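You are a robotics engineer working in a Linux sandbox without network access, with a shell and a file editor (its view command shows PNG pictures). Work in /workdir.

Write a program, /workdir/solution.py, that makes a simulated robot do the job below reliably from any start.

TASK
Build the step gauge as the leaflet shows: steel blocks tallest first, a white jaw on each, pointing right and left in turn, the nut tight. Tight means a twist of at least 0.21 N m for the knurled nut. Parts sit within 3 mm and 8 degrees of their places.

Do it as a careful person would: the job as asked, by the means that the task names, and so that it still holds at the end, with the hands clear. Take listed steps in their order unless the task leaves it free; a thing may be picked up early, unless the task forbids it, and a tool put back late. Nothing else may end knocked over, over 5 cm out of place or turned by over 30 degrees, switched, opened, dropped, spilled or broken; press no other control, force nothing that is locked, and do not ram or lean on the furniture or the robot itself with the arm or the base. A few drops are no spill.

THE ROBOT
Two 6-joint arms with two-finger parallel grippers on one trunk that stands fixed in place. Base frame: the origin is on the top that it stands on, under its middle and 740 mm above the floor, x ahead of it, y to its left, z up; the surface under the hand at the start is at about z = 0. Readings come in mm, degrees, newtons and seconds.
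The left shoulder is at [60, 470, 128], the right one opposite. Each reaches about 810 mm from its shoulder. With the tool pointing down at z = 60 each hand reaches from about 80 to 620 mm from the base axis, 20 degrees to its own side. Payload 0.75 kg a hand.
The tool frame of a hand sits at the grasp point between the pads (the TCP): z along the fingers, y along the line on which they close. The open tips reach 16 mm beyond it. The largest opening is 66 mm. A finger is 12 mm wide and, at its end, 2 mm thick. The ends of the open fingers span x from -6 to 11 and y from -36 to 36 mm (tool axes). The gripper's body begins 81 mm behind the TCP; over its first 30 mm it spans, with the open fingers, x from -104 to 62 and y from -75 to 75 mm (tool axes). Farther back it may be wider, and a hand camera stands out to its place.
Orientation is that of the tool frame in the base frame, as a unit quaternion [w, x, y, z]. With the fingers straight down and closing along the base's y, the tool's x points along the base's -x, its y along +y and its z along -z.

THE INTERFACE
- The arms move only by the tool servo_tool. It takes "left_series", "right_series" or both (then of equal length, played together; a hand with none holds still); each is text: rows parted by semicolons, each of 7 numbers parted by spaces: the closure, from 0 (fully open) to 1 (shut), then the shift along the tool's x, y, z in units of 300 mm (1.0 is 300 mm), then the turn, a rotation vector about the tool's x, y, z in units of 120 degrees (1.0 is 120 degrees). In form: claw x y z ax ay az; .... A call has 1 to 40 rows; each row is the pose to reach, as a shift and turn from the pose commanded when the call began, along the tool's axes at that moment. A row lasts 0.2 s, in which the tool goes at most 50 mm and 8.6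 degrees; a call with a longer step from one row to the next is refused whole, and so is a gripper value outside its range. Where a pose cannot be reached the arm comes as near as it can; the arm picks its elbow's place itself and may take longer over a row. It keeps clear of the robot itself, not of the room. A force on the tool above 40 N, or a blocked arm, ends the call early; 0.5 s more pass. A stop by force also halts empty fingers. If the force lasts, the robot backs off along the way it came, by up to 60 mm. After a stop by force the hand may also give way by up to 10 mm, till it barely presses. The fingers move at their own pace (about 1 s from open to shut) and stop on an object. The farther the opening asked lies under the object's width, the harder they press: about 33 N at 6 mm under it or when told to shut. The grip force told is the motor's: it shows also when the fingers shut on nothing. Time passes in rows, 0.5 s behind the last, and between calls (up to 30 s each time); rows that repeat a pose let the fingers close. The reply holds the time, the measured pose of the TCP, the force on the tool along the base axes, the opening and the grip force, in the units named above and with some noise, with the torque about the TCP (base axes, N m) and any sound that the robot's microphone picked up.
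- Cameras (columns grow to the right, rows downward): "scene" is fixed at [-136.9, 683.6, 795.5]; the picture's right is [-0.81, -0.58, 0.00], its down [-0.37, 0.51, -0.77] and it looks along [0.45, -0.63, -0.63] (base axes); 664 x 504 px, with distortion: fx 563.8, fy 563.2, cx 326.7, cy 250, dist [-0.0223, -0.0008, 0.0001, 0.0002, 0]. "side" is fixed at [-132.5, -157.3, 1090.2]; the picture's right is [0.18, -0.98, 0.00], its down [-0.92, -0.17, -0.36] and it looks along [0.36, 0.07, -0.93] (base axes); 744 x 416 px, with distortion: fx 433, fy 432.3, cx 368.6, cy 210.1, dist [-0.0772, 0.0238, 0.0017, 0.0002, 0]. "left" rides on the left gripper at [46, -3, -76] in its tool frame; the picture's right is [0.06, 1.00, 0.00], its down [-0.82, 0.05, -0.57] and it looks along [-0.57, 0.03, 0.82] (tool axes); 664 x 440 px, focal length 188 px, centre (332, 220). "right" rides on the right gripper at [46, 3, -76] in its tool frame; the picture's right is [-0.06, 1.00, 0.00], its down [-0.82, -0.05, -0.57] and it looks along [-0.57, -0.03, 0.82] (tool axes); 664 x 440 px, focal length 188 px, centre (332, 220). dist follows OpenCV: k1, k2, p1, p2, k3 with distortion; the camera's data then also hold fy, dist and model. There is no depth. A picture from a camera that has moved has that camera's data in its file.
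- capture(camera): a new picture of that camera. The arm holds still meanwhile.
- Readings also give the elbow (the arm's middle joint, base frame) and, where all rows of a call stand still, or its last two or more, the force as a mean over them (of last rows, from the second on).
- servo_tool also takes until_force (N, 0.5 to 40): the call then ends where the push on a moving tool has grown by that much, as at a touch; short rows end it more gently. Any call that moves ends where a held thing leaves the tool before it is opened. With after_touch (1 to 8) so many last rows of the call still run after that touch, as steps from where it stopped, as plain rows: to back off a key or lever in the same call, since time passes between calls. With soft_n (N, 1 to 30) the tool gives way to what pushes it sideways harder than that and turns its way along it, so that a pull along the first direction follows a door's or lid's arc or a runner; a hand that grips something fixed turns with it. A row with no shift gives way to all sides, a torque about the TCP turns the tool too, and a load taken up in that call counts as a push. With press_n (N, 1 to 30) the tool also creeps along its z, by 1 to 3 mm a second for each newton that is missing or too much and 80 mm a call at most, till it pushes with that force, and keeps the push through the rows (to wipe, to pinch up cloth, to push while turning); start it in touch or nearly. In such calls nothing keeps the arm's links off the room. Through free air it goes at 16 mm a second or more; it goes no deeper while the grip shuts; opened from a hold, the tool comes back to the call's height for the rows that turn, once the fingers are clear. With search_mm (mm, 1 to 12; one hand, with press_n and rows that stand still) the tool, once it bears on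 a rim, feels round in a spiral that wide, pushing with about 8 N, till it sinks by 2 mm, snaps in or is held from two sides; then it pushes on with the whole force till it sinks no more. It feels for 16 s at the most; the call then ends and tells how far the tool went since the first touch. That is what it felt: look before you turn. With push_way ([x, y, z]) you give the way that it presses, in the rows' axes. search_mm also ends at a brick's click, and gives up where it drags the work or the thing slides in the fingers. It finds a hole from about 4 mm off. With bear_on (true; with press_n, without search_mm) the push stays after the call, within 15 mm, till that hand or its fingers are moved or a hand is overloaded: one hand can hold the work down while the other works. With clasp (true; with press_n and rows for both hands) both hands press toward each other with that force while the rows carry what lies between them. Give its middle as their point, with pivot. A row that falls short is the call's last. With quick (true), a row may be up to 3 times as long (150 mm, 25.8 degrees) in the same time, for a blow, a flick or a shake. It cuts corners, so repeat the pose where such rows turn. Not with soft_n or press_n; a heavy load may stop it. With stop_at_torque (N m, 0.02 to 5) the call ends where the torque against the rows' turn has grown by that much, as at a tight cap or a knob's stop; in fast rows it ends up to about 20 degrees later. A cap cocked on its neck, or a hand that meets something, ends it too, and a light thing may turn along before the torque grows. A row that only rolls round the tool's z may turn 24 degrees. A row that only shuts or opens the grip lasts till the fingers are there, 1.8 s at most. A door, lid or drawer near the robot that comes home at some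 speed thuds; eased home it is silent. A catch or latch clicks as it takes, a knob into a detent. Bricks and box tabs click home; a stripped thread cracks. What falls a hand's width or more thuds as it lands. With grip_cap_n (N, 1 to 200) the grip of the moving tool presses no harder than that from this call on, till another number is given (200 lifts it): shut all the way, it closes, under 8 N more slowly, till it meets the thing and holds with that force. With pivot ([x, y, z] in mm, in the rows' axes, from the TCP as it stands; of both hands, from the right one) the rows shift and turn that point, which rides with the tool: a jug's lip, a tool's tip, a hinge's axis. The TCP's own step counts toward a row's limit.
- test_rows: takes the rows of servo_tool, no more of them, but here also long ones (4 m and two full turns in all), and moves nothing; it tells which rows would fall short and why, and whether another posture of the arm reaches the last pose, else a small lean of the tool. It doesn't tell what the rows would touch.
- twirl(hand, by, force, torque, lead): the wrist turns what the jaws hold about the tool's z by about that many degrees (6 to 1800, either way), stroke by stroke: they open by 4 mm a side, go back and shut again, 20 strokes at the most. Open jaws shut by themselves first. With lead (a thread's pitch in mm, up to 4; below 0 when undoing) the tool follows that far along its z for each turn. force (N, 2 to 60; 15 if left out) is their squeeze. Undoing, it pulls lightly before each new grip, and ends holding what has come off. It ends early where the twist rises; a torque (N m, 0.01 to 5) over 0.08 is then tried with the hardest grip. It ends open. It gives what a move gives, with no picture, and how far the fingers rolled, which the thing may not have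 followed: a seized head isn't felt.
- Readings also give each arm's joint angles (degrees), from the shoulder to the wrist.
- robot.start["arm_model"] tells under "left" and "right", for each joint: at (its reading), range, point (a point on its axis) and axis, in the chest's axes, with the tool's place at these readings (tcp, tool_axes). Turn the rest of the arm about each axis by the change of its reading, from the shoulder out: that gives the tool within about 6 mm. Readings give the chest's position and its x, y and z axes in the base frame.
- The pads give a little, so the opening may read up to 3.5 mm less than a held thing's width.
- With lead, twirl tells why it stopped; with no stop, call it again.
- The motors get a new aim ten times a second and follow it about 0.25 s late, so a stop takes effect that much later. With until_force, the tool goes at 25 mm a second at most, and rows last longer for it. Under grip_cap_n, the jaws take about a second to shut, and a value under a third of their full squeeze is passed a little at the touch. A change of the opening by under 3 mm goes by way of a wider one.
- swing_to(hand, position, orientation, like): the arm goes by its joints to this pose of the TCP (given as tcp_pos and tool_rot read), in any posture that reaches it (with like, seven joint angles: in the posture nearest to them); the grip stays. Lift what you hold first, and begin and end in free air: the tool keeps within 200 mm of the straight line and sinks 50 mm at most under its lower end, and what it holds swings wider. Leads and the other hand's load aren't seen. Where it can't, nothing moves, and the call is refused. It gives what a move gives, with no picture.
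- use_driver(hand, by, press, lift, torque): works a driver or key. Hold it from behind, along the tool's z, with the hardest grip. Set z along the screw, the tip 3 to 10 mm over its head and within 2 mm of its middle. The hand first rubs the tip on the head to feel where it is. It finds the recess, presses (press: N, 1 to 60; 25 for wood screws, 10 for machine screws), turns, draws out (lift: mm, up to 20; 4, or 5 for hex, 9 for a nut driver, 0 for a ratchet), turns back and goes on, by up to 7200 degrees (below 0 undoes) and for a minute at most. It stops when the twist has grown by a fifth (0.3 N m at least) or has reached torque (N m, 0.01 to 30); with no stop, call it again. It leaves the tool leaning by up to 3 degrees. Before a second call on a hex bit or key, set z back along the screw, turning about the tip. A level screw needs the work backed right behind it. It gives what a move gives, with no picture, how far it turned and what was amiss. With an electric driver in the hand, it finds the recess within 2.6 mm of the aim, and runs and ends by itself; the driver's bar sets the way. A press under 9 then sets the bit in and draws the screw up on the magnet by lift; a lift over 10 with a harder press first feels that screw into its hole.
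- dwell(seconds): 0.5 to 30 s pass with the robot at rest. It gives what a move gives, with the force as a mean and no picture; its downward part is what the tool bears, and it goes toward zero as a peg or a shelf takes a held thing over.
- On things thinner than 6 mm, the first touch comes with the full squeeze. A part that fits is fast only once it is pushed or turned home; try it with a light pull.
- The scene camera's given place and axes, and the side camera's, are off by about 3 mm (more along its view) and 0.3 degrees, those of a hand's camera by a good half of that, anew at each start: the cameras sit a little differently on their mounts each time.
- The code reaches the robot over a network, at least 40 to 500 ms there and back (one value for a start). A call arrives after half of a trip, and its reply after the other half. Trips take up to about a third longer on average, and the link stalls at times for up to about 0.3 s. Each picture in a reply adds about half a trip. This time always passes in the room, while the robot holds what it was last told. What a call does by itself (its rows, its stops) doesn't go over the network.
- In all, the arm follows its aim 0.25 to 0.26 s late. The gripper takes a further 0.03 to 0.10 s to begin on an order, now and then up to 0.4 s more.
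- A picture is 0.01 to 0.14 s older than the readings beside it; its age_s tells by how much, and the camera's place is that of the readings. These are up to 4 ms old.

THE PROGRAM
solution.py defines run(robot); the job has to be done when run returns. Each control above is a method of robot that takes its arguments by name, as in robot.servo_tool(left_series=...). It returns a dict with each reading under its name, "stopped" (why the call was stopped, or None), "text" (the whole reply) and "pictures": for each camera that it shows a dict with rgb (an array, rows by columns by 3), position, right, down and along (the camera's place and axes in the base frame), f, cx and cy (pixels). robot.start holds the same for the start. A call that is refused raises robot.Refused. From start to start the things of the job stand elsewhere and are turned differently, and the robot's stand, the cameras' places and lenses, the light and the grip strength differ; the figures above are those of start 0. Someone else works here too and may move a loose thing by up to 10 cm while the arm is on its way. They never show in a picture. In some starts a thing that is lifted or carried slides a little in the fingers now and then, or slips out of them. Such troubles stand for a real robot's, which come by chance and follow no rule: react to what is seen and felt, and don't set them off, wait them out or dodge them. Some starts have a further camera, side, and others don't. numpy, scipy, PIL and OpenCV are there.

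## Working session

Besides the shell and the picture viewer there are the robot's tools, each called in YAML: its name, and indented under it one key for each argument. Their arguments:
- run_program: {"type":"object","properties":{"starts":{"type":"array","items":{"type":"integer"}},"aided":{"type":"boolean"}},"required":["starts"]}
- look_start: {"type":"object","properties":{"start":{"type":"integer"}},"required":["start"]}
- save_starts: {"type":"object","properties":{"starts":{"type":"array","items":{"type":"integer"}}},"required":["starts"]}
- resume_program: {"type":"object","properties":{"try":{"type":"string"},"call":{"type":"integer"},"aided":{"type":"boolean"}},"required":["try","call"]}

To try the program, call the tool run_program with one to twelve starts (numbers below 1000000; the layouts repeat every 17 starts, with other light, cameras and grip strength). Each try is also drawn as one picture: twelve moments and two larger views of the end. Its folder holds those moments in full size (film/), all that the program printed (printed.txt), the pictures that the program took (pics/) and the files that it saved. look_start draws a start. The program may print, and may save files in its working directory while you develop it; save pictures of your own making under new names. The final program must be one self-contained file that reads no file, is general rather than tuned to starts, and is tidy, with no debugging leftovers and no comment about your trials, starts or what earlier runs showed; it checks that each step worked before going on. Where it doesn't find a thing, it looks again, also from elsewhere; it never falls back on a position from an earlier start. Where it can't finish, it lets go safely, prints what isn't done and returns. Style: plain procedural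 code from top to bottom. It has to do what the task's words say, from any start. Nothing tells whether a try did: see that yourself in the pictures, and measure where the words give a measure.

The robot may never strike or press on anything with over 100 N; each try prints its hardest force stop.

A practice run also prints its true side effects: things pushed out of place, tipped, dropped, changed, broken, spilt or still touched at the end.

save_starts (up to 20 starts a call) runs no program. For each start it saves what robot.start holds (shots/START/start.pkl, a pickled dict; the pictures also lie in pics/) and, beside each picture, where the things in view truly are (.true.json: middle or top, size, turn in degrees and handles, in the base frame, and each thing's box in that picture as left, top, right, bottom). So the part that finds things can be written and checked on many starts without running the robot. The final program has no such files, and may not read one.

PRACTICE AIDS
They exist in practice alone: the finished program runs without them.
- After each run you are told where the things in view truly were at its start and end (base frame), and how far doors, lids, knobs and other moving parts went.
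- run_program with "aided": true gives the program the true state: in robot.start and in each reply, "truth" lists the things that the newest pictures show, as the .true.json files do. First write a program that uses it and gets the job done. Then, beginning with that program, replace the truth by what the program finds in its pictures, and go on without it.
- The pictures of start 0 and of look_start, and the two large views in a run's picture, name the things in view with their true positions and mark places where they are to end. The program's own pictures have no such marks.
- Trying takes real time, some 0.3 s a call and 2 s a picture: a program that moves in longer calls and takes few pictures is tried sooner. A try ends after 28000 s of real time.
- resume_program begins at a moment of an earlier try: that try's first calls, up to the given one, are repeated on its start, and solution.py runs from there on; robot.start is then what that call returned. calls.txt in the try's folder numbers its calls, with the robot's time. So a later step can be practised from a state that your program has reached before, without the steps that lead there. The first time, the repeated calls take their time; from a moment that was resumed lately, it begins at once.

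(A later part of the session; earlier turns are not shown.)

View /workdir/dev/v2.png

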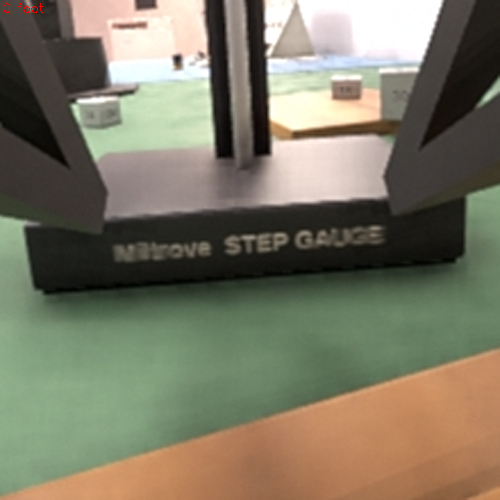

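```bash
cd /workdir; ls; wc -l src/* dev/*; cat src/p1_geom.py src/p2_arm.py
```

```text
__pycache__
dev
pics
runs
shots
solution.py
src
start0
     165 src/p1_geom.py
     141 src/p2_arm.py
     193 src/p3_see.py
     166 src/p4_plan.py
      77 src/p5_cal.py
      46 src/p6_find.py
     157 src/p7_grip.py
      77 src/p8_act.py
       0 dev/__pycache__
      12 dev/al1.py
      18 dev/base2.py
      27 dev/bias1.py
      23 dev/cal1.py
      92 dev/cal2.pkl
      47 dev/cal2.py
      24 dev/cal3.py
      19 dev/cal4.py
      29 dev/cal5.py
      16 dev/cal6.py
      44 dev/cal7.py
      21 dev/common.py
      47 dev/fitbase.py
      43 dev/fitfing.py
      19 dev/id1.py
      13 dev/kin0.py
      12 dev/layouts.py
      31 dev/lib0.py
      24 dev/load.py
      18 dev/meas1.py
       2 dev/mk.sh
      16 dev/plan1.py
      57 dev/s1.pkl
      50 dev/s2.pkl
      33 dev/self1.py
      26 dev/self2.py
      15 dev/sheet.py
   13357 dev/sheet_scene0.png
   13219 dev/sheet_scene1.png
   10725 dev/sheet_scene2.png
   10512 dev/sheet_side0.png
   10181 dev/sheet_side1.png
    8308 dev/sheet_side2.png
       8 dev/show1.py
       8 dev/showshots.py
       5 dev/t1.py
      20 dev/t2.py
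      19 dev/t3.py
      38 dev/t_cal.py
      69 dev/t_phys.py
      24 dev/t_probe.py
      24 dev/t_self.py
      17 dev/tile.py
    1126 dev/v.png
    1126 dev/v2.png
      73 dev/vis0.py
   70659 total
"""Build the step gauge: four blocks and four jaws on the rod in turn, then the nut.

Lengths are in mm and angles in degrees; a pose is a 4 x 4 matrix in the base frame.
Things are located by fitting their known edges to the pictures.
"""
import itertools
from types import SimpleNamespace as Record

import cv2
import numpy as np
from scipy.optimize import least_squares, linear_sum_assignment
from scipy.spatial import ConvexHull


class Trouble(Exception):
    """A step did not work."""


# ---------------------------------------------------------------- poses

def frame(place=(0, 0, 0), turn=(0, 0, 0)):
    pose = np.eye(4)
    pose[:3, :3] = cv2.Rodrigues(np.radians(np.array(turn, float)))[0]
    pose[:3, 3] = place
    return pose


def shift(x, y, z):
    return frame((x, y, z))


def about_x(angle):
    return frame(turn=(angle, 0, 0))


def about_y(angle):
    return frame(turn=(0, angle, 0))


def about_z(angle):
    return frame(turn=(0, 0, angle))


def inverse(pose):
    back = np.eye(4)
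    back[:3, :3] = pose[:3, :3].T
    back[:3, 3] = -pose[:3, 3] @ pose[:3, :3]
    return back


def carry(pose, points):
    return np.asarray(points) @ pose[:3, :3].T + pose[:3, 3]


def turn_of(pose):
    return np.degrees(cv2.Rodrigues(pose[:3, :3])[0].ravel())


def heading(vector):
    return np.degrees(np.arctan2(vector[1], vector[0]))


def lean_of(pose):
    """Angle between the pose's z axis and straight up."""
    return np.degrees(np.arccos(np.clip(pose[2, 2], -1, 1)))


def turned(pose, turn, pivot):
    return frame(pivot, turn) @ frame(-np.asarray(pivot, float)) @ pose


def between(first, last, share):
    step = inverse(first) @ last
    return first @ frame(step[:3, 3] * share, turn_of(step) * share)


def norm(vectors):
    return np.linalg.norm(vectors, axis=-1)


def grid(*axes):
    return np.array(list(itertools.product(*axes)), float)


# ---------------------------------------------------------------- shapes
# A shape has short edge pieces (middle and half span), upright cylinders whose
# outline depends on the view, convex solids that hide edges, and boxes to keep clear of.

def line(start, end, pieces):
    start, end = np.array(start, float), np.array(end, float)
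    middles = start + np.outer((np.arange(pieces) + 0.5) / pieces, end - start)
    return np.hstack([middles, np.tile((end - start) / pieces / 2, (pieces, 1))])


def ring(radius, z, pieces):
    angle = np.arange(pieces) * 2 * np.pi / pieces
    cos, sin, half = np.cos(angle), np.sin(angle), 2 * radius / pieces
    return np.stack([radius * cos, radius * sin, z + 0 * cos, -half * sin, half * cos, 0 * cos], 1)


def box_edges(low, high, pieces):
    corner = grid(*zip(low, high))
    return np.vstack([line(corner[i], corner[i | bit], count)
                      for bit, count in zip((4, 2, 1), pieces) for i in range(8) if not i & bit])


def solid(points):
    planes = ConvexHull(np.array(points, float)).equations
    return planes[np.unique(planes.round(3), axis=0, return_index=True)[1]]


def box_solid(low, high):
    return solid(grid(*zip(low, high)))


def round_solid(radius, low, high):
    return solid(np.vstack([ring(radius, low, 16), ring(radius, high, 16)])[:, :3])


def placed(planes, pose):
    return planes @ inverse(pose)


def make_shape(name, edges, solids, boxes, posts=()):
    low, high = np.min([b[0] for b in boxes], 0), np.max([b[1] for b in boxes], 0)
    return Record(name=name, edges=np.vstack(edges), solids=solids, boxes=boxes, posts=posts,
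                  low=low, high=high, middle=(low + high) / 2, height=high[2])


def drilled_box(name, low, high, pieces, mouth):
    edges = [box_edges(low, high, pieces), ring(mouth, 0, 10), ring(mouth, high[2], 10)]
    return make_shape(name, edges, [box_solid(low, high)], [(low, high)])


PLATE_TOP, REST_TOP, ROD_TOP = 20, 144.3, 156


def base_shape():
    """The rod stands on the origin, the backrest behind it at +y; right is +x."""
    plate = (-60, -37.5, 0), (60, 37.5, PLATE_TOP)
    side = [(12.6, PLATE_TOP), (22.5, PLATE_TOP), (22.5, REST_TOP), (15.3, REST_TOP), (12.6, 137)]
    edges = [box_edges(*plate, (14, 9, 2)), ring(2.2, ROD_TOP, 8), ring(3, 143.5, 8)]
    for x in (-11, 11):
        for k, pieces in enumerate((2, 14, 2, 1, 14)):
            edges.append(line((x, *side[k]), (x, *side[(k + 1) % 5]), pieces))
    edges += [line((-11, *side[k]), (11, *side[k]), 5) for k in (2, 3)]
    solids = [box_solid(*plate), solid([(x, *p) for x in (-11, 11) for p in side]),
              round_solid(3, PLATE_TOP, ROD_TOP - 1)]
    boxes = [plate, ((-11, 12, 0), (11, 23, REST_TOP)), ((-5, -3, 0), (5, 12, ROD_TOP))]
    return make_shape("base", edges, solids, boxes, [(3, PLATE_TOP, 143, 14), (3, 143, 155, 4)])


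BASE = base_shape()
BLOCKS = [drilled_box(f"{h} mm block", (-12, -12, 0), (12, 12, h), (6, 6, h // 4), 5)
          for h in (30, 24, 18, 12)]
JAW = drilled_box("jaw", (-12, -12, 0), (56, 12, 10), (14, 6, 2), 5)
NUT = make_shape("nut", [ring(14, 18, 20), ring(14, 6, 20), ring(9, 0, 12), ring(3.5, 18, 8)],
                 [round_solid(14, 6, 18), round_solid(9, 0, 6.5)],
                 [((-13, -13, 0), (13, 13, 18))], [(14, 6, 18, 3), (9, 0, 6, 2)])

BLOCK_BOARD = make_shape("block board", [box_edges((-75, -70, 0), (75, 70, 12), (15, 14, 2))],
                         [box_solid((-75, -70, 0), (75, 70, 12))], [((-75, -70, 0), (75, 70, 12))])
JAW_BOARD_BOXES = [((-55, -100, 0), (55, 100, 8)), ((-30, -96, 8), (-22, 96, 16)), ((22, -96, 8), (30, 96, 16))]
JAW_BOARD = make_shape("jaw board", [box_edges(*box, (pieces, 16, 1)) for box, pieces in zip(JAW_BOARD_BOXES, (12, 1, 1))],
                       [box_solid(*box) for box in JAW_BOARD_BOXES], JAW_BOARD_BOXES)

# ---------------------------------------------------------------- arms
# The six joints: turn, shoulder, elbow, forearm roll, wrist bend, wrist roll.

UPPER_ARM, FOREARM, HAND, ELBOW_SKEW = 305.94, 300.0, 200.0, 11.31
JOINT_LOW = np.array([-150, -95, 27, -100, 12, -166])
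JOINT_HIGH = np.array([150, 64, 156, 100, 121, 166])
FRICTION = np.array([0.12, 0.62, 0.33, 0.08, 0.1, 0.15])  # first guess of each joint's dead band
WIDEST = 66.0
DOWN = about_y(180)


def links(arm, joints):
    """Poses of the elbow, the wrist and the tool."""
    elbow = (frame(arm.shoulder, (0, 0, joints[0])) @ about_y(joints[1] + ELBOW_SKEW)
             @ frame((0, 0, UPPER_ARM), (0, joints[2] - ELBOW_SKEW, 0)))
    wrist = elbow @ frame((0, 0, FOREARM), (0, 0, joints[3])) @ about_y(joints[4])
    return elbow, wrist, wrist @ frame((0, 0, HAND), (0, 0, joints[5]))


def tool_at(arm, joints):
    return links(arm, joints)[2]


def joints_for(arm, pose):
    wrist = pose[:3, 3] - HAND * pose[:3, 2] - arm.shoulder
    span = norm(wrist)
    slope = np.degrees(np.arctan2(np.hypot(wrist[0], wrist[1]), wrist[2]))
    upper, fore = (slope + sign * np.degrees(np.arccos(min(1, (a * a + span * span - b * b) / (2 * a * span))))
                   for sign, a, b in ((-1, UPPER_ARM, FOREARM), (1, FOREARM, UPPER_ARM)))
    rest = (about_y(-fore) @ about_z(-heading(wrist)) @ pose)[:3, :3]
    return np.array([heading(wrist), upper - ELBOW_SKEW, fore - upper + ELBOW_SKEW, heading(rest[:, 2]),
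                     lean_of(rest), heading((-rest[2, 0], rest[2, 1]))])


def joint_room(joints):
    return min((joints - JOINT_LOW).min(), (JOINT_HIGH - joints).min())


def make_arm(robot, name):
    start = robot.start
    shoulder = np.add(start["chest position"], start["arm_model"][name]["point"][1]).round()
    arm = Record(robot=robot, name=name, shoulder=shoulder, offsets=np.zeros(6), opening=WIDEST,
                 friction=FRICTION, camera=None, load=None, hold=None)
    note(arm, start)
    arm.goal = arm.read
    return arm


def note(arm, reply):
    """Take in the readings of a reply."""
    w, *axis = reply[arm.name + "_tool_rot"]
    angle = 2 * np.degrees(np.arctan2(norm(axis), w))
    arm.read_pose = frame(reply[arm.name + "_tcp_pos"], np.array(axis) * angle / max(norm(axis), 1e-9))
    arm.read = joints_for(arm, arm.read_pose)
    arm.width = reply[arm.name + "_gripper_width"]
    arm.reply = reply


def joints_now(arm):
    return arm.read + arm.offsets


def tool_now(arm):
    return tool_at(arm, joints_now(arm))


def aim_for(arm, read):
    """The pose to command so that the arm, sagging at the shoulder, comes to these readings."""
    return tool_at(arm, read - [0, 0.4 + 1.3 * np.sin(np.radians(read[1] + ELBOW_SKEW)), 0.3, 0, 0, 0])


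def send(arm, start, aims, **options):
    """Play the aims as rows; start is the pose commanded before."""
    while aims:
        steps = (inverse(start) @ aim for aim in aims[:40])
        steps = list(itertools.takewhile(lambda step: norm(turn_of(step)) < 165, steps))
        rows = [[1 - arm.opening / WIDEST, *(s[:3, 3] / 300), *(turn_of(s) / 120)] for s in steps]
        text = ";".join(" ".join(f"{value:.5f}" for value in row) for row in rows)
        note(arm, arm.robot.servo_tool(**{arm.name + "_series": text}, **options))
        if arm.reply["stopped"]:
            arm.goal = arm.read
            return False
        start, aims = aims[len(steps) - 1], aims[len(steps):]
    return True


def follow(arm, path, pace=30, free=True, **options):
    """Move through true joint angles, leading each joint by its dead band and easing off at the end.

    In free air the move counts from where the arm is, which removes its last error;
    in touch it counts from the last goal, so that no push builds up unseen."""
    first = arm.read if free else arm.goal
    here, aims = first, []
    for there in path:
        there = there - arm.offsets
        step = inverse(tool_at(arm, here)) @ tool_at(arm, there)
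        swing = there - here
        count = int(max(norm(step[:3, 3]) / pace, norm(turn_of(step)) / 6.5, np.abs(swing).max() / 6.5,
                        np.abs(swing[:3]).max() / 2.5)) + 1
        lead = arm.friction * np.clip(swing / 0.06, -1, 1)
        aims += [aim_for(arm, here + swing * (k + 1) / count + lead) for k in range(count)]
        here = there
    aims += [aims[-1], aims[-1], aim_for(arm, here)]
    rows, last = [], aim_for(arm, first)
    for aim in aims:
        step = inverse(last) @ aim
        count = int(max(norm(step[:3, 3]) / 48, norm(turn_of(step)) / 8.3)) + 1
        rows += [between(last, aim, (k + 1) / count) for k in range(count)]
        last = aim
    arm.goal = here
    done = send(arm, aim_for(arm, first), rows, **options)
    if done and free and np.abs(here - first).max() < 12:
        short = np.clip((here - arm.read) * np.sign(swing), -0.3, 0.3) * (np.abs(swing) > 0.15)
        arm.friction = np.clip(arm.friction + 0.2 * short, 0.2 * FRICTION, 1.6 * FRICTION)
    return done


def straight(arm, goal, pace=30, free=True, **options):
    """Move the tool in a straight line."""
    start = tool_at(arm, (arm.read if free else arm.goal) + arm.offsets)
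    count = int(norm(goal[:3, 3] - start[:3, 3]) / 20) + 1
    path = [joints_for(arm, between(start, goal, (k + 1) / count)) for k in range(count)]
    if np.abs(np.diff([joints_now(arm)] + path, axis=0)).max() > 90:
        raise Trouble(f"the {arm.name} arm cannot move straight to where it is needed")
    return follow(arm, path, pace, free, **options)


def settle(arm, goal, within=0.6, tries=3):
    """Bring the tool onto a nearby pose in free air."""
    for _ in range(tries):
        miss = inverse(goal) @ tool_now(arm)
        if norm(miss[:3, 3]) < within and norm(turn_of(miss)) < within:
            break
        straight(arm, goal, pace=12)


def set_fingers(arm, opening, **options):
    arm.opening = opening
    send(arm, np.eye(4), [np.eye(4)] * 3, **options)
wc: dev/__pycache__: Is a directory
```

```bash
cd /workdir; cat src/p3_see.py src/p4_plan.py
```

```text
# ---------------------------------------------------------------- pictures

FINGER = [solid([(x, side * y, z) for x, z, thick in ((-3, 17.5, 3.5), (11, 17.5, 3.5), (-17, -60, 24),
                                                      (29, -45, 24), (29, -64, 24))
                 for y in (-1, thick)]) for side in (-1, 1)]


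def tone_of(light):
    """Edges are placed in linear light, but weighed on this evener scale."""
    return 3.6 * light ** 0.227


def make_shot(picture):
    axes = np.array([picture["right"], picture["down"], picture["along"]], float).T
    u, _, v = np.linalg.svd(axes)
    pose = frame(picture["position"])
    pose[:3, :3] = u @ v
    light = cv2.GaussianBlur(((picture["rgb"].astype(np.float32) + 10) / 265) ** 2.2, (0, 0), 0.6)
    return Record(pose=pose, focal=np.array([picture["f"], picture.get("fy", picture["f"])]),
                  centre=np.array([picture["cx"], picture["cy"]]) - 0.5, lens=picture.get("dist"),
                  rgb=picture["rgb"], light=light, tone=tone_of(light), blind=[], edge_maps=None)


def look(arm):
    """A picture from the hand, placed by the calibrated arm; the fingers are masked."""
    shot = make_shot(arm.robot.capture(camera=arm.name)["pictures"][arm.name])
    if arm.camera is None:
        arm.camera = inverse(arm.read_pose) @ shot.pose
        arm.told = arm.camera
    arm.read_pose = shot.pose @ inverse(arm.told)
    arm.read = joints_for(arm, arm.read_pose)
    shot.arm, shot.read, shot.width = arm, arm.read, arm.width
    place_shot(shot)
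    return shot


def place_shot(shot):
    shot.tool = tool_at(shot.arm, shot.read + shot.arm.offsets)
    shot.pose = shot.tool @ shot.arm.camera
    shot.blind = [placed(finger, shot.tool @ shift(0, side * shot.width / 2, 0))
                  for finger, side in zip(FINGER, (-1, 1))]


def project(shot, points):
    local = (points - shot.pose[:3, 3]) @ shot.pose[:3, :3]
    flat = local[..., :2] / np.maximum(local[..., 2:], 1.0)
    if shot.lens is not None:
        k1, k2, p1, p2, k3 = shot.lens
        x, y = flat[..., :1], flat[..., 1:]
        r2 = np.minimum(x * x + y * y, 2)
        flat = flat * (1 + k1 * r2 + k2 * r2 ** 2 + k3 * r2 ** 3) + np.concatenate(
            [2 * p1 * x * y + p2 * (r2 + 2 * x * x), p1 * (r2 + 2 * y * y) + 2 * p2 * x * y], -1)
    return flat * shot.focal + shot.centre


def hidden(points, eye, planes, shrink=0.0):
    """Which points have the convex solid between them and the eye."""
    a = points @ planes[:, :3].T + (planes[:, 3] + shrink)
    b = planes[:, :3] @ eye + planes[:, 3] + shrink
    share = a / (a - b + 1e-9)
    enter = np.where(a > 0, np.where(b > 0, 2, share), 0).max(1)
    leave = np.where((b > 0) & (a <= 0), share, 1).min(1)
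    return enter < leave


def in_view(shot, points, others=()):
    pixels = project(shot, points)
    seen = ((pixels > 2) & (pixels < np.array(shot.tone.shape[1::-1]) - 3)).all(1)
    for planes in shot.blind + list(others):
        seen &= ~hidden(points, shot.pose[:3, 3], planes)
    return seen


def solids_of(things):
    return [placed(planes, thing.pose) for thing in things for planes in thing.shape.solids]


def outline(shot, shape, pose, others=()):
    """Middles and half spans of the shape's edge pieces that this picture shows."""
    eye = carry(inverse(pose), shot.pose[:3, 3])
    edges = [shape.edges]
    for radius, low, high, pieces in shape.posts:
        spread = np.arccos(min(1, radius / np.hypot(eye[0], eye[1])))
        for angle in np.arctan2(eye[1], eye[0]) + np.array([spread, -spread]):
            x, y = radius * np.cos(angle), radius * np.sin(angle)
            edges.append(line((x, y, low), (x, y, high), pieces))
    edges = np.vstack(edges)
    for planes in shape.solids:
        edges = edges[~hidden(edges[:, :3], eye, planes, 0.3)]
    points = carry(pose, edges[:, :3])
    seen = in_view(shot, points, others)
    return points[seen], edges[seen, 3:] @ pose[:3, :3].T


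def match_edges(shot, points, spans, nudge, reach):
    """For each edge piece: its normal, the distance to the picture's edge, and the trust in it."""
    pixels = project(shot, points)
    along = project(shot, points + spans) - pixels
    length = norm(along) + 1e-9
    normal = np.stack([-along[:, 1], along[:, 0]], 1) / length[:, None]
    limit = max(2, np.ceil(2 * reach)) + 1
    steps = np.arange(-limit, limit + 0.1, 0.5)
    probes = ((pixels + nudge)[:, None, None] + steps[None, :, None, None] * normal[:, None, None]
              + np.array([-0.7, 0, 0.7])[None, None, :, None] * along[:, None, None])
    lights = cv2.remap(shot.light, probes.reshape(len(points), -1, 2).astype(np.float32), None,
                       cv2.INTER_LINEAR, borderMode=cv2.BORDER_REPLICATE)
    lights = lights.reshape(len(points), len(steps), 3, 3).mean(2)
    slope, tones = norm(lights[:, 2:] - lights[:, :-2]), tone_of(lights)
    before, here, after = slope[:, :-2], slope[:, 1:-1], slope[:, 2:]
    is_peak = (here > before) & (here >= after)
    places = steps[2:-2] + 0.25 * is_peak * (before - after) / np.minimum(before - 2 * here + after, -1e-9)
    peak = norm(tones[:, 3:-1] - tones[:, 1:-3])
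    near = np.exp(-0.5 * (places / reach) ** 2) * is_peak
    best = (np.arange(len(points)), (near * (peak + 0.1) * peak ** 2 / (peak ** 2 + 0.01)).argmax(1))
    trust = near[best] * peak[best] ** 2 / (peak[best] ** 2 + 0.004)
    return pixels, normal, places[best], trust, np.minimum(1, length / 1.5)


def fit(shots, shape, guess, turn_slack, slack, start=None, axes=np.eye(4), others=(), pivot=None,
        reaches=(3, 2.5, 2, 1.5, 1, 1)):
    """Fit a shape's edges to the pictures; gives the pose and the share of edges found.

    The slacks tell how far the pose may lie from the guess, about and along the given axes.
    With several pictures each may also be nudged by a pixel or two."""
    pose = guess if start is None else start
    pivot = shape.middle if pivot is None else pivot
    axes = axes[:3, :3]
    nudges = np.zeros((len(shots), 2))
    stiffness = 1 / np.concatenate([np.broadcast_to(turn_slack, 3), np.broadcast_to(slack, 3),
                                    np.full(nudges.size, 1.2 if len(shots) > 1 else 1e-3)]) ** 2
    score = 0.0
    for reach in reaches:
        middle, blocks = carry(pose, pivot), []
        for k, shot in enumerate(shots):
            points, spans = outline(shot, shape, pose, others)
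            if len(points) < 4:
                continue
            pixels, normal, miss, trust, size = match_edges(shot, points, spans, nudges[k], reach)
            gain = ((project(shot, points + 0.1 * np.eye(3)[:, None]) - pixels) * normal).sum(2).T * 10
            rows = np.zeros((len(points), len(stiffness)))
            rows[:, :3] = np.radians(np.cross(points - middle, gain)) @ axes
            rows[:, 3:6] = gain @ axes
            rows[:, 6 + 2 * k:8 + 2 * k] = normal
            blocks.append((rows, miss, trust, size))
        if not blocks:
            return guess, 0.0
        rows, miss, trust, size = (np.concatenate(part) for part in zip(*blocks))
        drift = np.concatenate([turn_of(pose @ inverse(guess)) @ axes,
                                (middle - carry(guess, pivot)) @ axes, nudges.ravel()])
        step = np.zeros(len(stiffness))
        for spread in (1.5, 0.7, 0.4):
            weighed = rows.T * (3 * trust * size / (1 + ((miss - rows @ step) / (spread * reach)) ** 2))
            step = np.linalg.solve(weighed @ rows + np.diag(stiffness), weighed @ miss - stiffness * drift)
        pose = frame(axes @ step[3:6]) @ turned(pose, axes @ step[:3], middle)
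        nudges += step[6:].reshape(-1, 2)
        score = (trust * size).sum() / (size.sum() + 3)
    return pose, score


def edge_maps(shot):
    """Edge strength for eight directions, smeared a little."""
    if shot.edge_maps is None:
        dx, dy = (cv2.Sobel(shot.tone, cv2.CV_32F, *order, scale=0.125) for order in ((1, 0), (0, 1)))
        across = [norm(dx * np.float32(np.cos(a)) + dy * np.float32(np.sin(a))) for a in np.arange(8) * np.pi / 8]
        clean = [np.maximum(across[k - 4] - across[k], 0) for k in range(8)]
        shot.edge_maps = np.array([cv2.GaussianBlur(e * e / (e * e + 0.01), (0, 0), 1.0) for e in clean])
    return shot.edge_maps


def scan(shots, shape, pose, moves, others=()):
    """The best of many small moves of a pose, by the edges that it then lies on."""
    total, count, middle = np.zeros(len(moves)), 3, carry(pose, shape.middle)
    for shot in shots:
        points, spans = outline(shot, shape, pose, others)
        maps, pixels = edge_maps(shot), project(shot, points)
        along = project(shot, points + spans) - pixels
        way = np.round(heading(along.T) / 22.5).astype(int) % 8
        at = np.round(pixels[:, None] + project(shot, middle + moves) - project(shot, middle)).astype(int)
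        size = np.minimum(1, norm(along) / 1.5)
        total += size @ maps[way[:, None], at[..., 1].clip(0, maps.shape[1] - 1), at[..., 0].clip(0, maps.shape[2] - 1)]
        count += size.sum()
    return frame(moves[total.argmax()]) @ pose, total.max() / count


def table_moves(radius, step):
    steps = np.arange(-radius, radius + 0.1, step)
    return grid(steps, steps, [0])


def best_few(results, count):
    return sorted(results, key=lambda result: -result[1])[:count]


# ---------------------------------------------------------------- keeping clear

def box_points(low, high, step=14):
    points = grid(*(np.linspace(a, b, int((b - a) / step) + 2) for a, b in zip(low, high)))
    return points[((points == low) | (points == high)).any(1)]


HAND_POINTS = np.vstack([box_points(*box) for box in (
    ((-15, -75, -112), (15, 75, -81)), ((-35, -45, -108), (-15, 45, -98)), ((-104, -26, -140), (-55, 26, -106)),
    ((15, -9, -90), (62, 9, -68)))] + [box_points((-38, -32, -235), (28, 32, -112), 20)])
FINGER_POINTS = np.array([(x, y, z) for z in (15.5, 12, 8, 2, -6, -16, -28, -40, -52, -66, -80)
                          for x in np.linspace(max(-25, 0.34 * (z - 20)), min(27, 0.28 * (48 - z)), 4)
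                          for y in (0, min(21, 2 + 0.3 * (15.5 - z)))])
FOREARM_POINTS = box_points((-32, -38, 60), (32, 38, FOREARM + 25), 24)


def finger_points(opening):
    one = FINGER_POINTS + (0, opening / 2, 0)
    return np.vstack([one, one * (1, -1, 1)])


def gaps(points, thing):
    """Distance of each point from a thing's boxes; below 0 inside."""
    local = carry(inverse(thing.pose), points)
    outs = [np.maximum(low - local, local - high) for low, high in thing.shape.boxes]
    return np.min([norm(np.maximum(out, 0)) + np.minimum(out.max(1), 0) for out in outs], 0)


def distance(points, things):
    """Least distance of the points from the things and from the table."""
    least = points[:, 2].min()
    low, high = points.min(0), points.max(0)
    for thing in things:
        if max((thing.low - high).max(), (low - thing.high).max()) < max(least, 0):
            least = min(least, gaps(points, thing).min())
    return least


def make_thing(shape, pose):
    thing = Record(shape=shape)
    move_thing(thing, pose)
    return thing


def move_thing(thing, pose):
    corners = carry(pose, grid(*zip(thing.shape.low, thing.shape.high)))
    thing.pose, thing.low, thing.high, thing.middle = pose, corners.min(0), corners.max(0), corners.mean(0)


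def body_room(arm, joints, things):
    """Free room round the gripper's body and the forearm."""
    elbow, _, tool = links(arm, joints)
    return distance(np.vstack([carry(tool, HAND_POINTS), carry(elbow, FOREARM_POINTS)]), things)


def free_room(arm, joints, things, opening, cargo=None):
    """Free room round the whole hand, with the points of what it carries."""
    points = finger_points(opening) if cargo is None else np.vstack([finger_points(opening), cargo])
    return min(body_room(arm, joints, things), distance(carry(tool_at(arm, joints), points), things))


def cargo_points(shape, hold):
    return carry(hold, box_points(shape.low, shape.high, 10))


def lifted(arm, joints):
    """The joints themselves, then poses above them, drawn in toward the shoulder if need be."""
    pose = tool_at(arm, joints)
    inward = (arm.shoulder - pose[:3, 3]) * (1, 1, 0)
    inward /= norm(inward)
    poses = [frame(inward * pull + (0, 0, lift)) @ pose
             for lift, pull in ((30, 0), (30, 40), (70, 0), (70, 70), (130, 0), (130, -50), (130, 110),
                                (200, 0), (200, -70), (200, 80), (200, 180), (20, 120), (60, 200))]
    stops = [joints_for(arm, p) for p in poses if p[2, 3] < 340]
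    return [joints] + [s for s in stops if joint_room(s) > 0 and abs(s[5] - joints[5]) < 90]


def travel(arm, goal, things):
    """Go to a pose by the shortest way that keeps clear of the things."""
    first, last = joints_now(arm), joints_for(arm, goal)
    cargo = None if arm.load is None else cargo_points(arm.load, arm.hold)
    opening = max(arm.opening, arm.width)
    known = {}

    def room(joints):
        return free_room(arm, joints, things, opening, cargo)

    def length(a, b):
        return np.abs(b - a) @ (9, 9, 6, 3, 3, 1.2)

    def leg(a, b):
        key = a.tobytes() + b.tobytes()
        if key not in known:
            known[key] = 0
            for share in np.linspace(0, 1, int(length(a, b) / 22) + 3)[1:]:
                joints = a + share * (b - a)
                wanted = min(25, *(start + 0.08 * length(joints, end) - 3 for end, start in ends))
                known[key] = min(known[key], room(joints) - wanted)
                if known[key] < -12:
                    break
        return known[key]

    ends = [(first, room(first)), (last, room(last))]
    ways = [[first, a, b, last] for a in lifted(arm, first) for b in lifted(arm, last)]
    ways += [[first, a, arm.home, b, last] for _, a, b, _ in ways]
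    ways.sort(key=lambda way: sum(map(length, way, way[1:])))
    best, best_lack = None, -12
    for way in ways:
        lack = 0
        for a, b in zip(way, way[1:]):
            if lack > best_lack and a is not b:
                lack = min(lack, leg(a, b))
        if lack > best_lack:
            best, best_lack = way, lack
        if lack == 0:
            break
    if best is None:
        raise Trouble(f"no clear way for the {arm.name} arm")
    for a, b in zip(best, best[1:]):
        if a is not b and not follow(arm, [b]):
            raise Trouble(f"the {arm.name} arm was stopped on its way")
    settle(arm, goal, within=3, tries=2)



def fixture(name, pose, *boxes):
    return make_thing(make_shape(name, [np.zeros((0, 6))], [box_solid(*box) for box in boxes], boxes), pose)


def obstacles(cell, but=None):
    return cell.fixtures + [cell.base] + cell.built + [part for part in cell.parts if part is not but]


def park(cell, arm):
    if np.abs(joints_now(arm) - arm.home).max() > 6:
        travel(arm, tool_at(arm, arm.home), obstacles(cell))


def go(cell, arm, goal):
    """Travel to a pose, with the other arm out of the way."""
    for other in cell.arms:
        if other is not arm:
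            park(cell, other)
    travel(arm, goal, obstacles(cell))


def viewpoints(cell, arm, target, span, leans, margin):
    """Tool poses, in reach and clear of things, from which the target lies straight ahead of the camera."""
    side, things, poses = heading(arm.shoulder - target), obstacles(cell), []
    for way, lean, roll in grid((0, -45, 45, -90, 90), leans, (0, -50, 50, -100, 100)):
        pose = (frame(target, (0, 0, side + way)) @ about_y(lean) @ about_z(180 + roll - way) @ DOWN
                @ shift(-46, 0, 76 - span))
        joints = joints_for(arm, pose)
        if joint_room(joints) > 8 and free_room(arm, joints, things, WIDEST) > margin:
            poses.append(pose)
    return poses


def spread_out(arm, poses, count):
    """A few of the poses, as different as can be, in the order of the wrist's roll."""
    joints = np.array([joints_for(arm, pose) for pose in poses]).reshape(-1, 6) * (2, 1, 1, 1.5, 1.5, 0.5)
    chosen = [0][:len(poses)]
    while len(chosen) < min(count, len(poses)):
        chosen.append(norm(joints[:, None] - joints[chosen]).min(1).argmax())
    return [poses[k] for k in sorted(chosen, key=lambda k: joints[k, 5])]
```

```bash
cd /workdir; cat src/p5_cal.py src/p6_find.py
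```

```text
# ---------------------------------------------------------------- calibration

FINGER_OUTLINE = [((9.1, 15.1), (-1.2, 15.3), 3), ((-1.2, 15.3), (-13.1, -55.3), 14),
                  ((4.7, -6.5), (-5.1, -57.3), 10), ((4.7, -6.5), (15.8, -47.6), 6), ((9.1, 15.1), (27.4, -42.8), 10)]
OPEN_FINGERS = make_shape("fingers", [line((a[0], y, a[1]), (b[0], y, b[1]), pieces) for y in (-33, 33)
                                      for a, b, pieces in FINGER_OUTLINE], [], [((-1, -33, -30), (9, 33, 15))])


def camera_by_fingers(arm, shots):
    """Where the camera sits on the hand, from how it sees the open fingers."""
    views = [Record(**{**vars(shot), "pose": arm.told, "blind": []}) for shot in shots]
    lens = arm.told[:3, 3]
    fits = [fit([view], OPEN_FINGERS, np.eye(4), 0.2, 3, start=frame(move), pivot=lens, reaches=(5, 4, 3, 2, 1.5, 1, 1))
            for view in views for move in grid((-1.5, 1.5), (-1.5, 1.5), (-2, 2))]
    good = [pose for pose, score in fits if score > 0.9 * best_few(fits, 1)[0][1]]
    return inverse(frame(np.median([p[:3, 3] for p in good], 0), np.median([turn_of(p) for p in good], 0))) @ arm.told


def sight_base(shot, guess, others=(), radius=40):
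    """The base as a hand's picture shows it, when the hand's pose is known only roughly."""
    leans = (-5, -2.5, 0, 2.5, 5) if radius > 20 else (-1.5, 0, 1.5)
    moves = table_moves(radius, 2.5)
    found = [scan([shot], BASE, turned(guess, turn, guess[:3, 3]), moves, others)
             for turn in grid(leans, leans, (-6, -2, 2, 6) if radius > 20 else (-2, 0, 2))]
    return best_few([fit([shot], BASE, pose, 6, 15, others=others, reaches=(4, 3, 3, 2, 2, 1.5, 1, 1))
                     for pose, _ in best_few(found, 8)], 1)[0]


def adjust(arms, views, anchor, anchor_slack):
    """Find the joints' offsets and the base's pose that agree with all views of the base."""
    def base_pose(values):
        return shift(*values[:2], 0) @ anchor @ about_z(values[2])

    def misses(values):
        offsets = dict(zip((arm.name for arm in arms), values[3:].reshape(-1, 6)))
        result = [values / np.concatenate([anchor_slack] + [(3, 0.7, 0.7, 4, 3, 3)] * len(arms))]
        for view in views:
            arm = view.shot.arm
            camera = tool_at(arm, view.shot.read + offsets[arm.name]) @ arm.camera
            miss = inverse(base_pose(values)) @ camera @ view.seen
            result += [turn_of(miss) / 0.4, (carry(miss, BASE.middle) - BASE.middle) / 1.6]
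        return np.concatenate(result)

    rough = least_squares(misses, np.zeros(3 + 6 * len(arms)), loss="soft_l1").x
    values = least_squares(misses, rough, loss="cauchy", f_scale=2).x
    for arm, offsets in zip(arms, values[3:].reshape(-1, 6)):
        arm.offsets = offsets
    return base_pose(values), norm(misses(values)[len(values):].reshape(-1, 6))


def calibrate(cell, anchor_slack):
    """Each hand looks at the base from several sides; the arms' errors follow from that."""
    anchor, views = cell.base.pose, []
    for arm in cell.arms:
        goals = viewpoints(cell, arm, carry(anchor, (0, 5, 55)), 250, (20, 32, 45), margin=45)
        shots = []
        for goal in spread_out(arm, goals, 5):
            go(cell, arm, goal)
            shots.append(look(arm))
        arm.camera = camera_by_fingers(arm, shots[:3])
        for shot in shots:
            place_shot(shot)
            pose, score = sight_base(shot, anchor)
            views.append(Record(shot=shot, seen=inverse(shot.pose) @ pose, score=score))
    pose, misses = adjust(cell.arms, [view for view in views if view.score > 0.5], anchor, anchor_slack)
    for view in views:
        place_shot(view.shot)
        again, score = sight_base(view.shot, pose, radius=10)
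        if score > view.score - 0.03:
            view.seen, view.score = inverse(view.shot.pose) @ again, score
    views = [view for view in views if view.score > 0.5]
    pose, misses = adjust(cell.arms, views, anchor, anchor_slack)
    move_thing(cell.base, pose)
    for view in views:
        place_shot(view.shot)
    return views, misses


# ---------------------------------------------------------------- telling parts apart

def resting(shape, turn, place):
    """The shape, turned, with its middle over the place and its lowest corner on the table."""
    pose = turn @ frame(-shape.middle)
    return shift(*place[:2], -carry(pose, grid(*zip(shape.low, shape.high)))[:, 2].min()) @ pose


def best_pose(shots, shape, turns, place, radius, heights, others, keep=4):
    """Try the shape at these turns round a place, then fit the likeliest freely."""
    steps = np.arange(-radius, radius + 0.1, 1.5)
    moves = grid(steps, steps, heights)
    found = best_few([scan(shots, shape, resting(shape, turn, place), moves, others) for turn in turns], keep)
    return best_few([fit(shots, shape, pose, 8, 4, others=others, reaches=(4, 3, 3, 2, 1.5, 1, 1))
                     for pose, _ in found], 1)[0]


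def darkness(shots, pose):
    """How much darker the hole's place is than the face round it, on the side that shows."""
    levels = []
    for shot in shots:
        top = shift(0, 0, JAW.height * (pose[2, 2] > 0))
        hole, face = (project(shot, carry(pose @ top, ring(radius, 0, 10)[:, :3])) for radius in (1.5, 8))
        tones = cv2.remap(shot.tone, np.array([hole, face], np.float32), None, cv2.INTER_LINEAR).mean((1, 2))
        levels.append(tones[1] - tones[0])
    return np.mean(levels)


def identify_jaw(shots, place, radius, others):
    flat, _ = best_pose(shots, JAW, [about_z(a) for a in range(0, 180, 6)], place, radius, (0, 8, 16), others)
    middle, way = carry(flat, JAW.middle), heading(flat[:, 0])
    turns = [about_z(way + a) @ about_y(b) @ about_x(c)
             for a, b, c in grid((-5, 0, 5), range(-33, 34, 11), (-32, -16, 0, 16, 32))]
    pose, _ = best_pose(shots, JAW, turns, middle, 6, (0, 2.5, 5, 8, 12, 16), others, keep=8)
    ends = [pose, pose @ shift(44, 0, 0) @ about_z(180)]
    pose = max(ends, key=lambda end: darkness(shots, end))
    return fit(shots, JAW, pose, 3, 2, others=others, reaches=(2, 1.5, 1, 1))


def identify_block(shots, shape, place, radius, others, tilted=False):
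    turns = [about_z(a) for a in range(0, 90, 9)] + [about_z(a) @ about_x(90) for a in range(0, 180, 9)]
    if tilted:
        turns = [about_z(a) @ about_x(b) for a, b in grid(range(0, 360, 9), (18, 36, 54, 72))]
    return best_pose(shots, shape, turns, place, radius, (0,) if tilted else (0, 12), others, keep=5)
```

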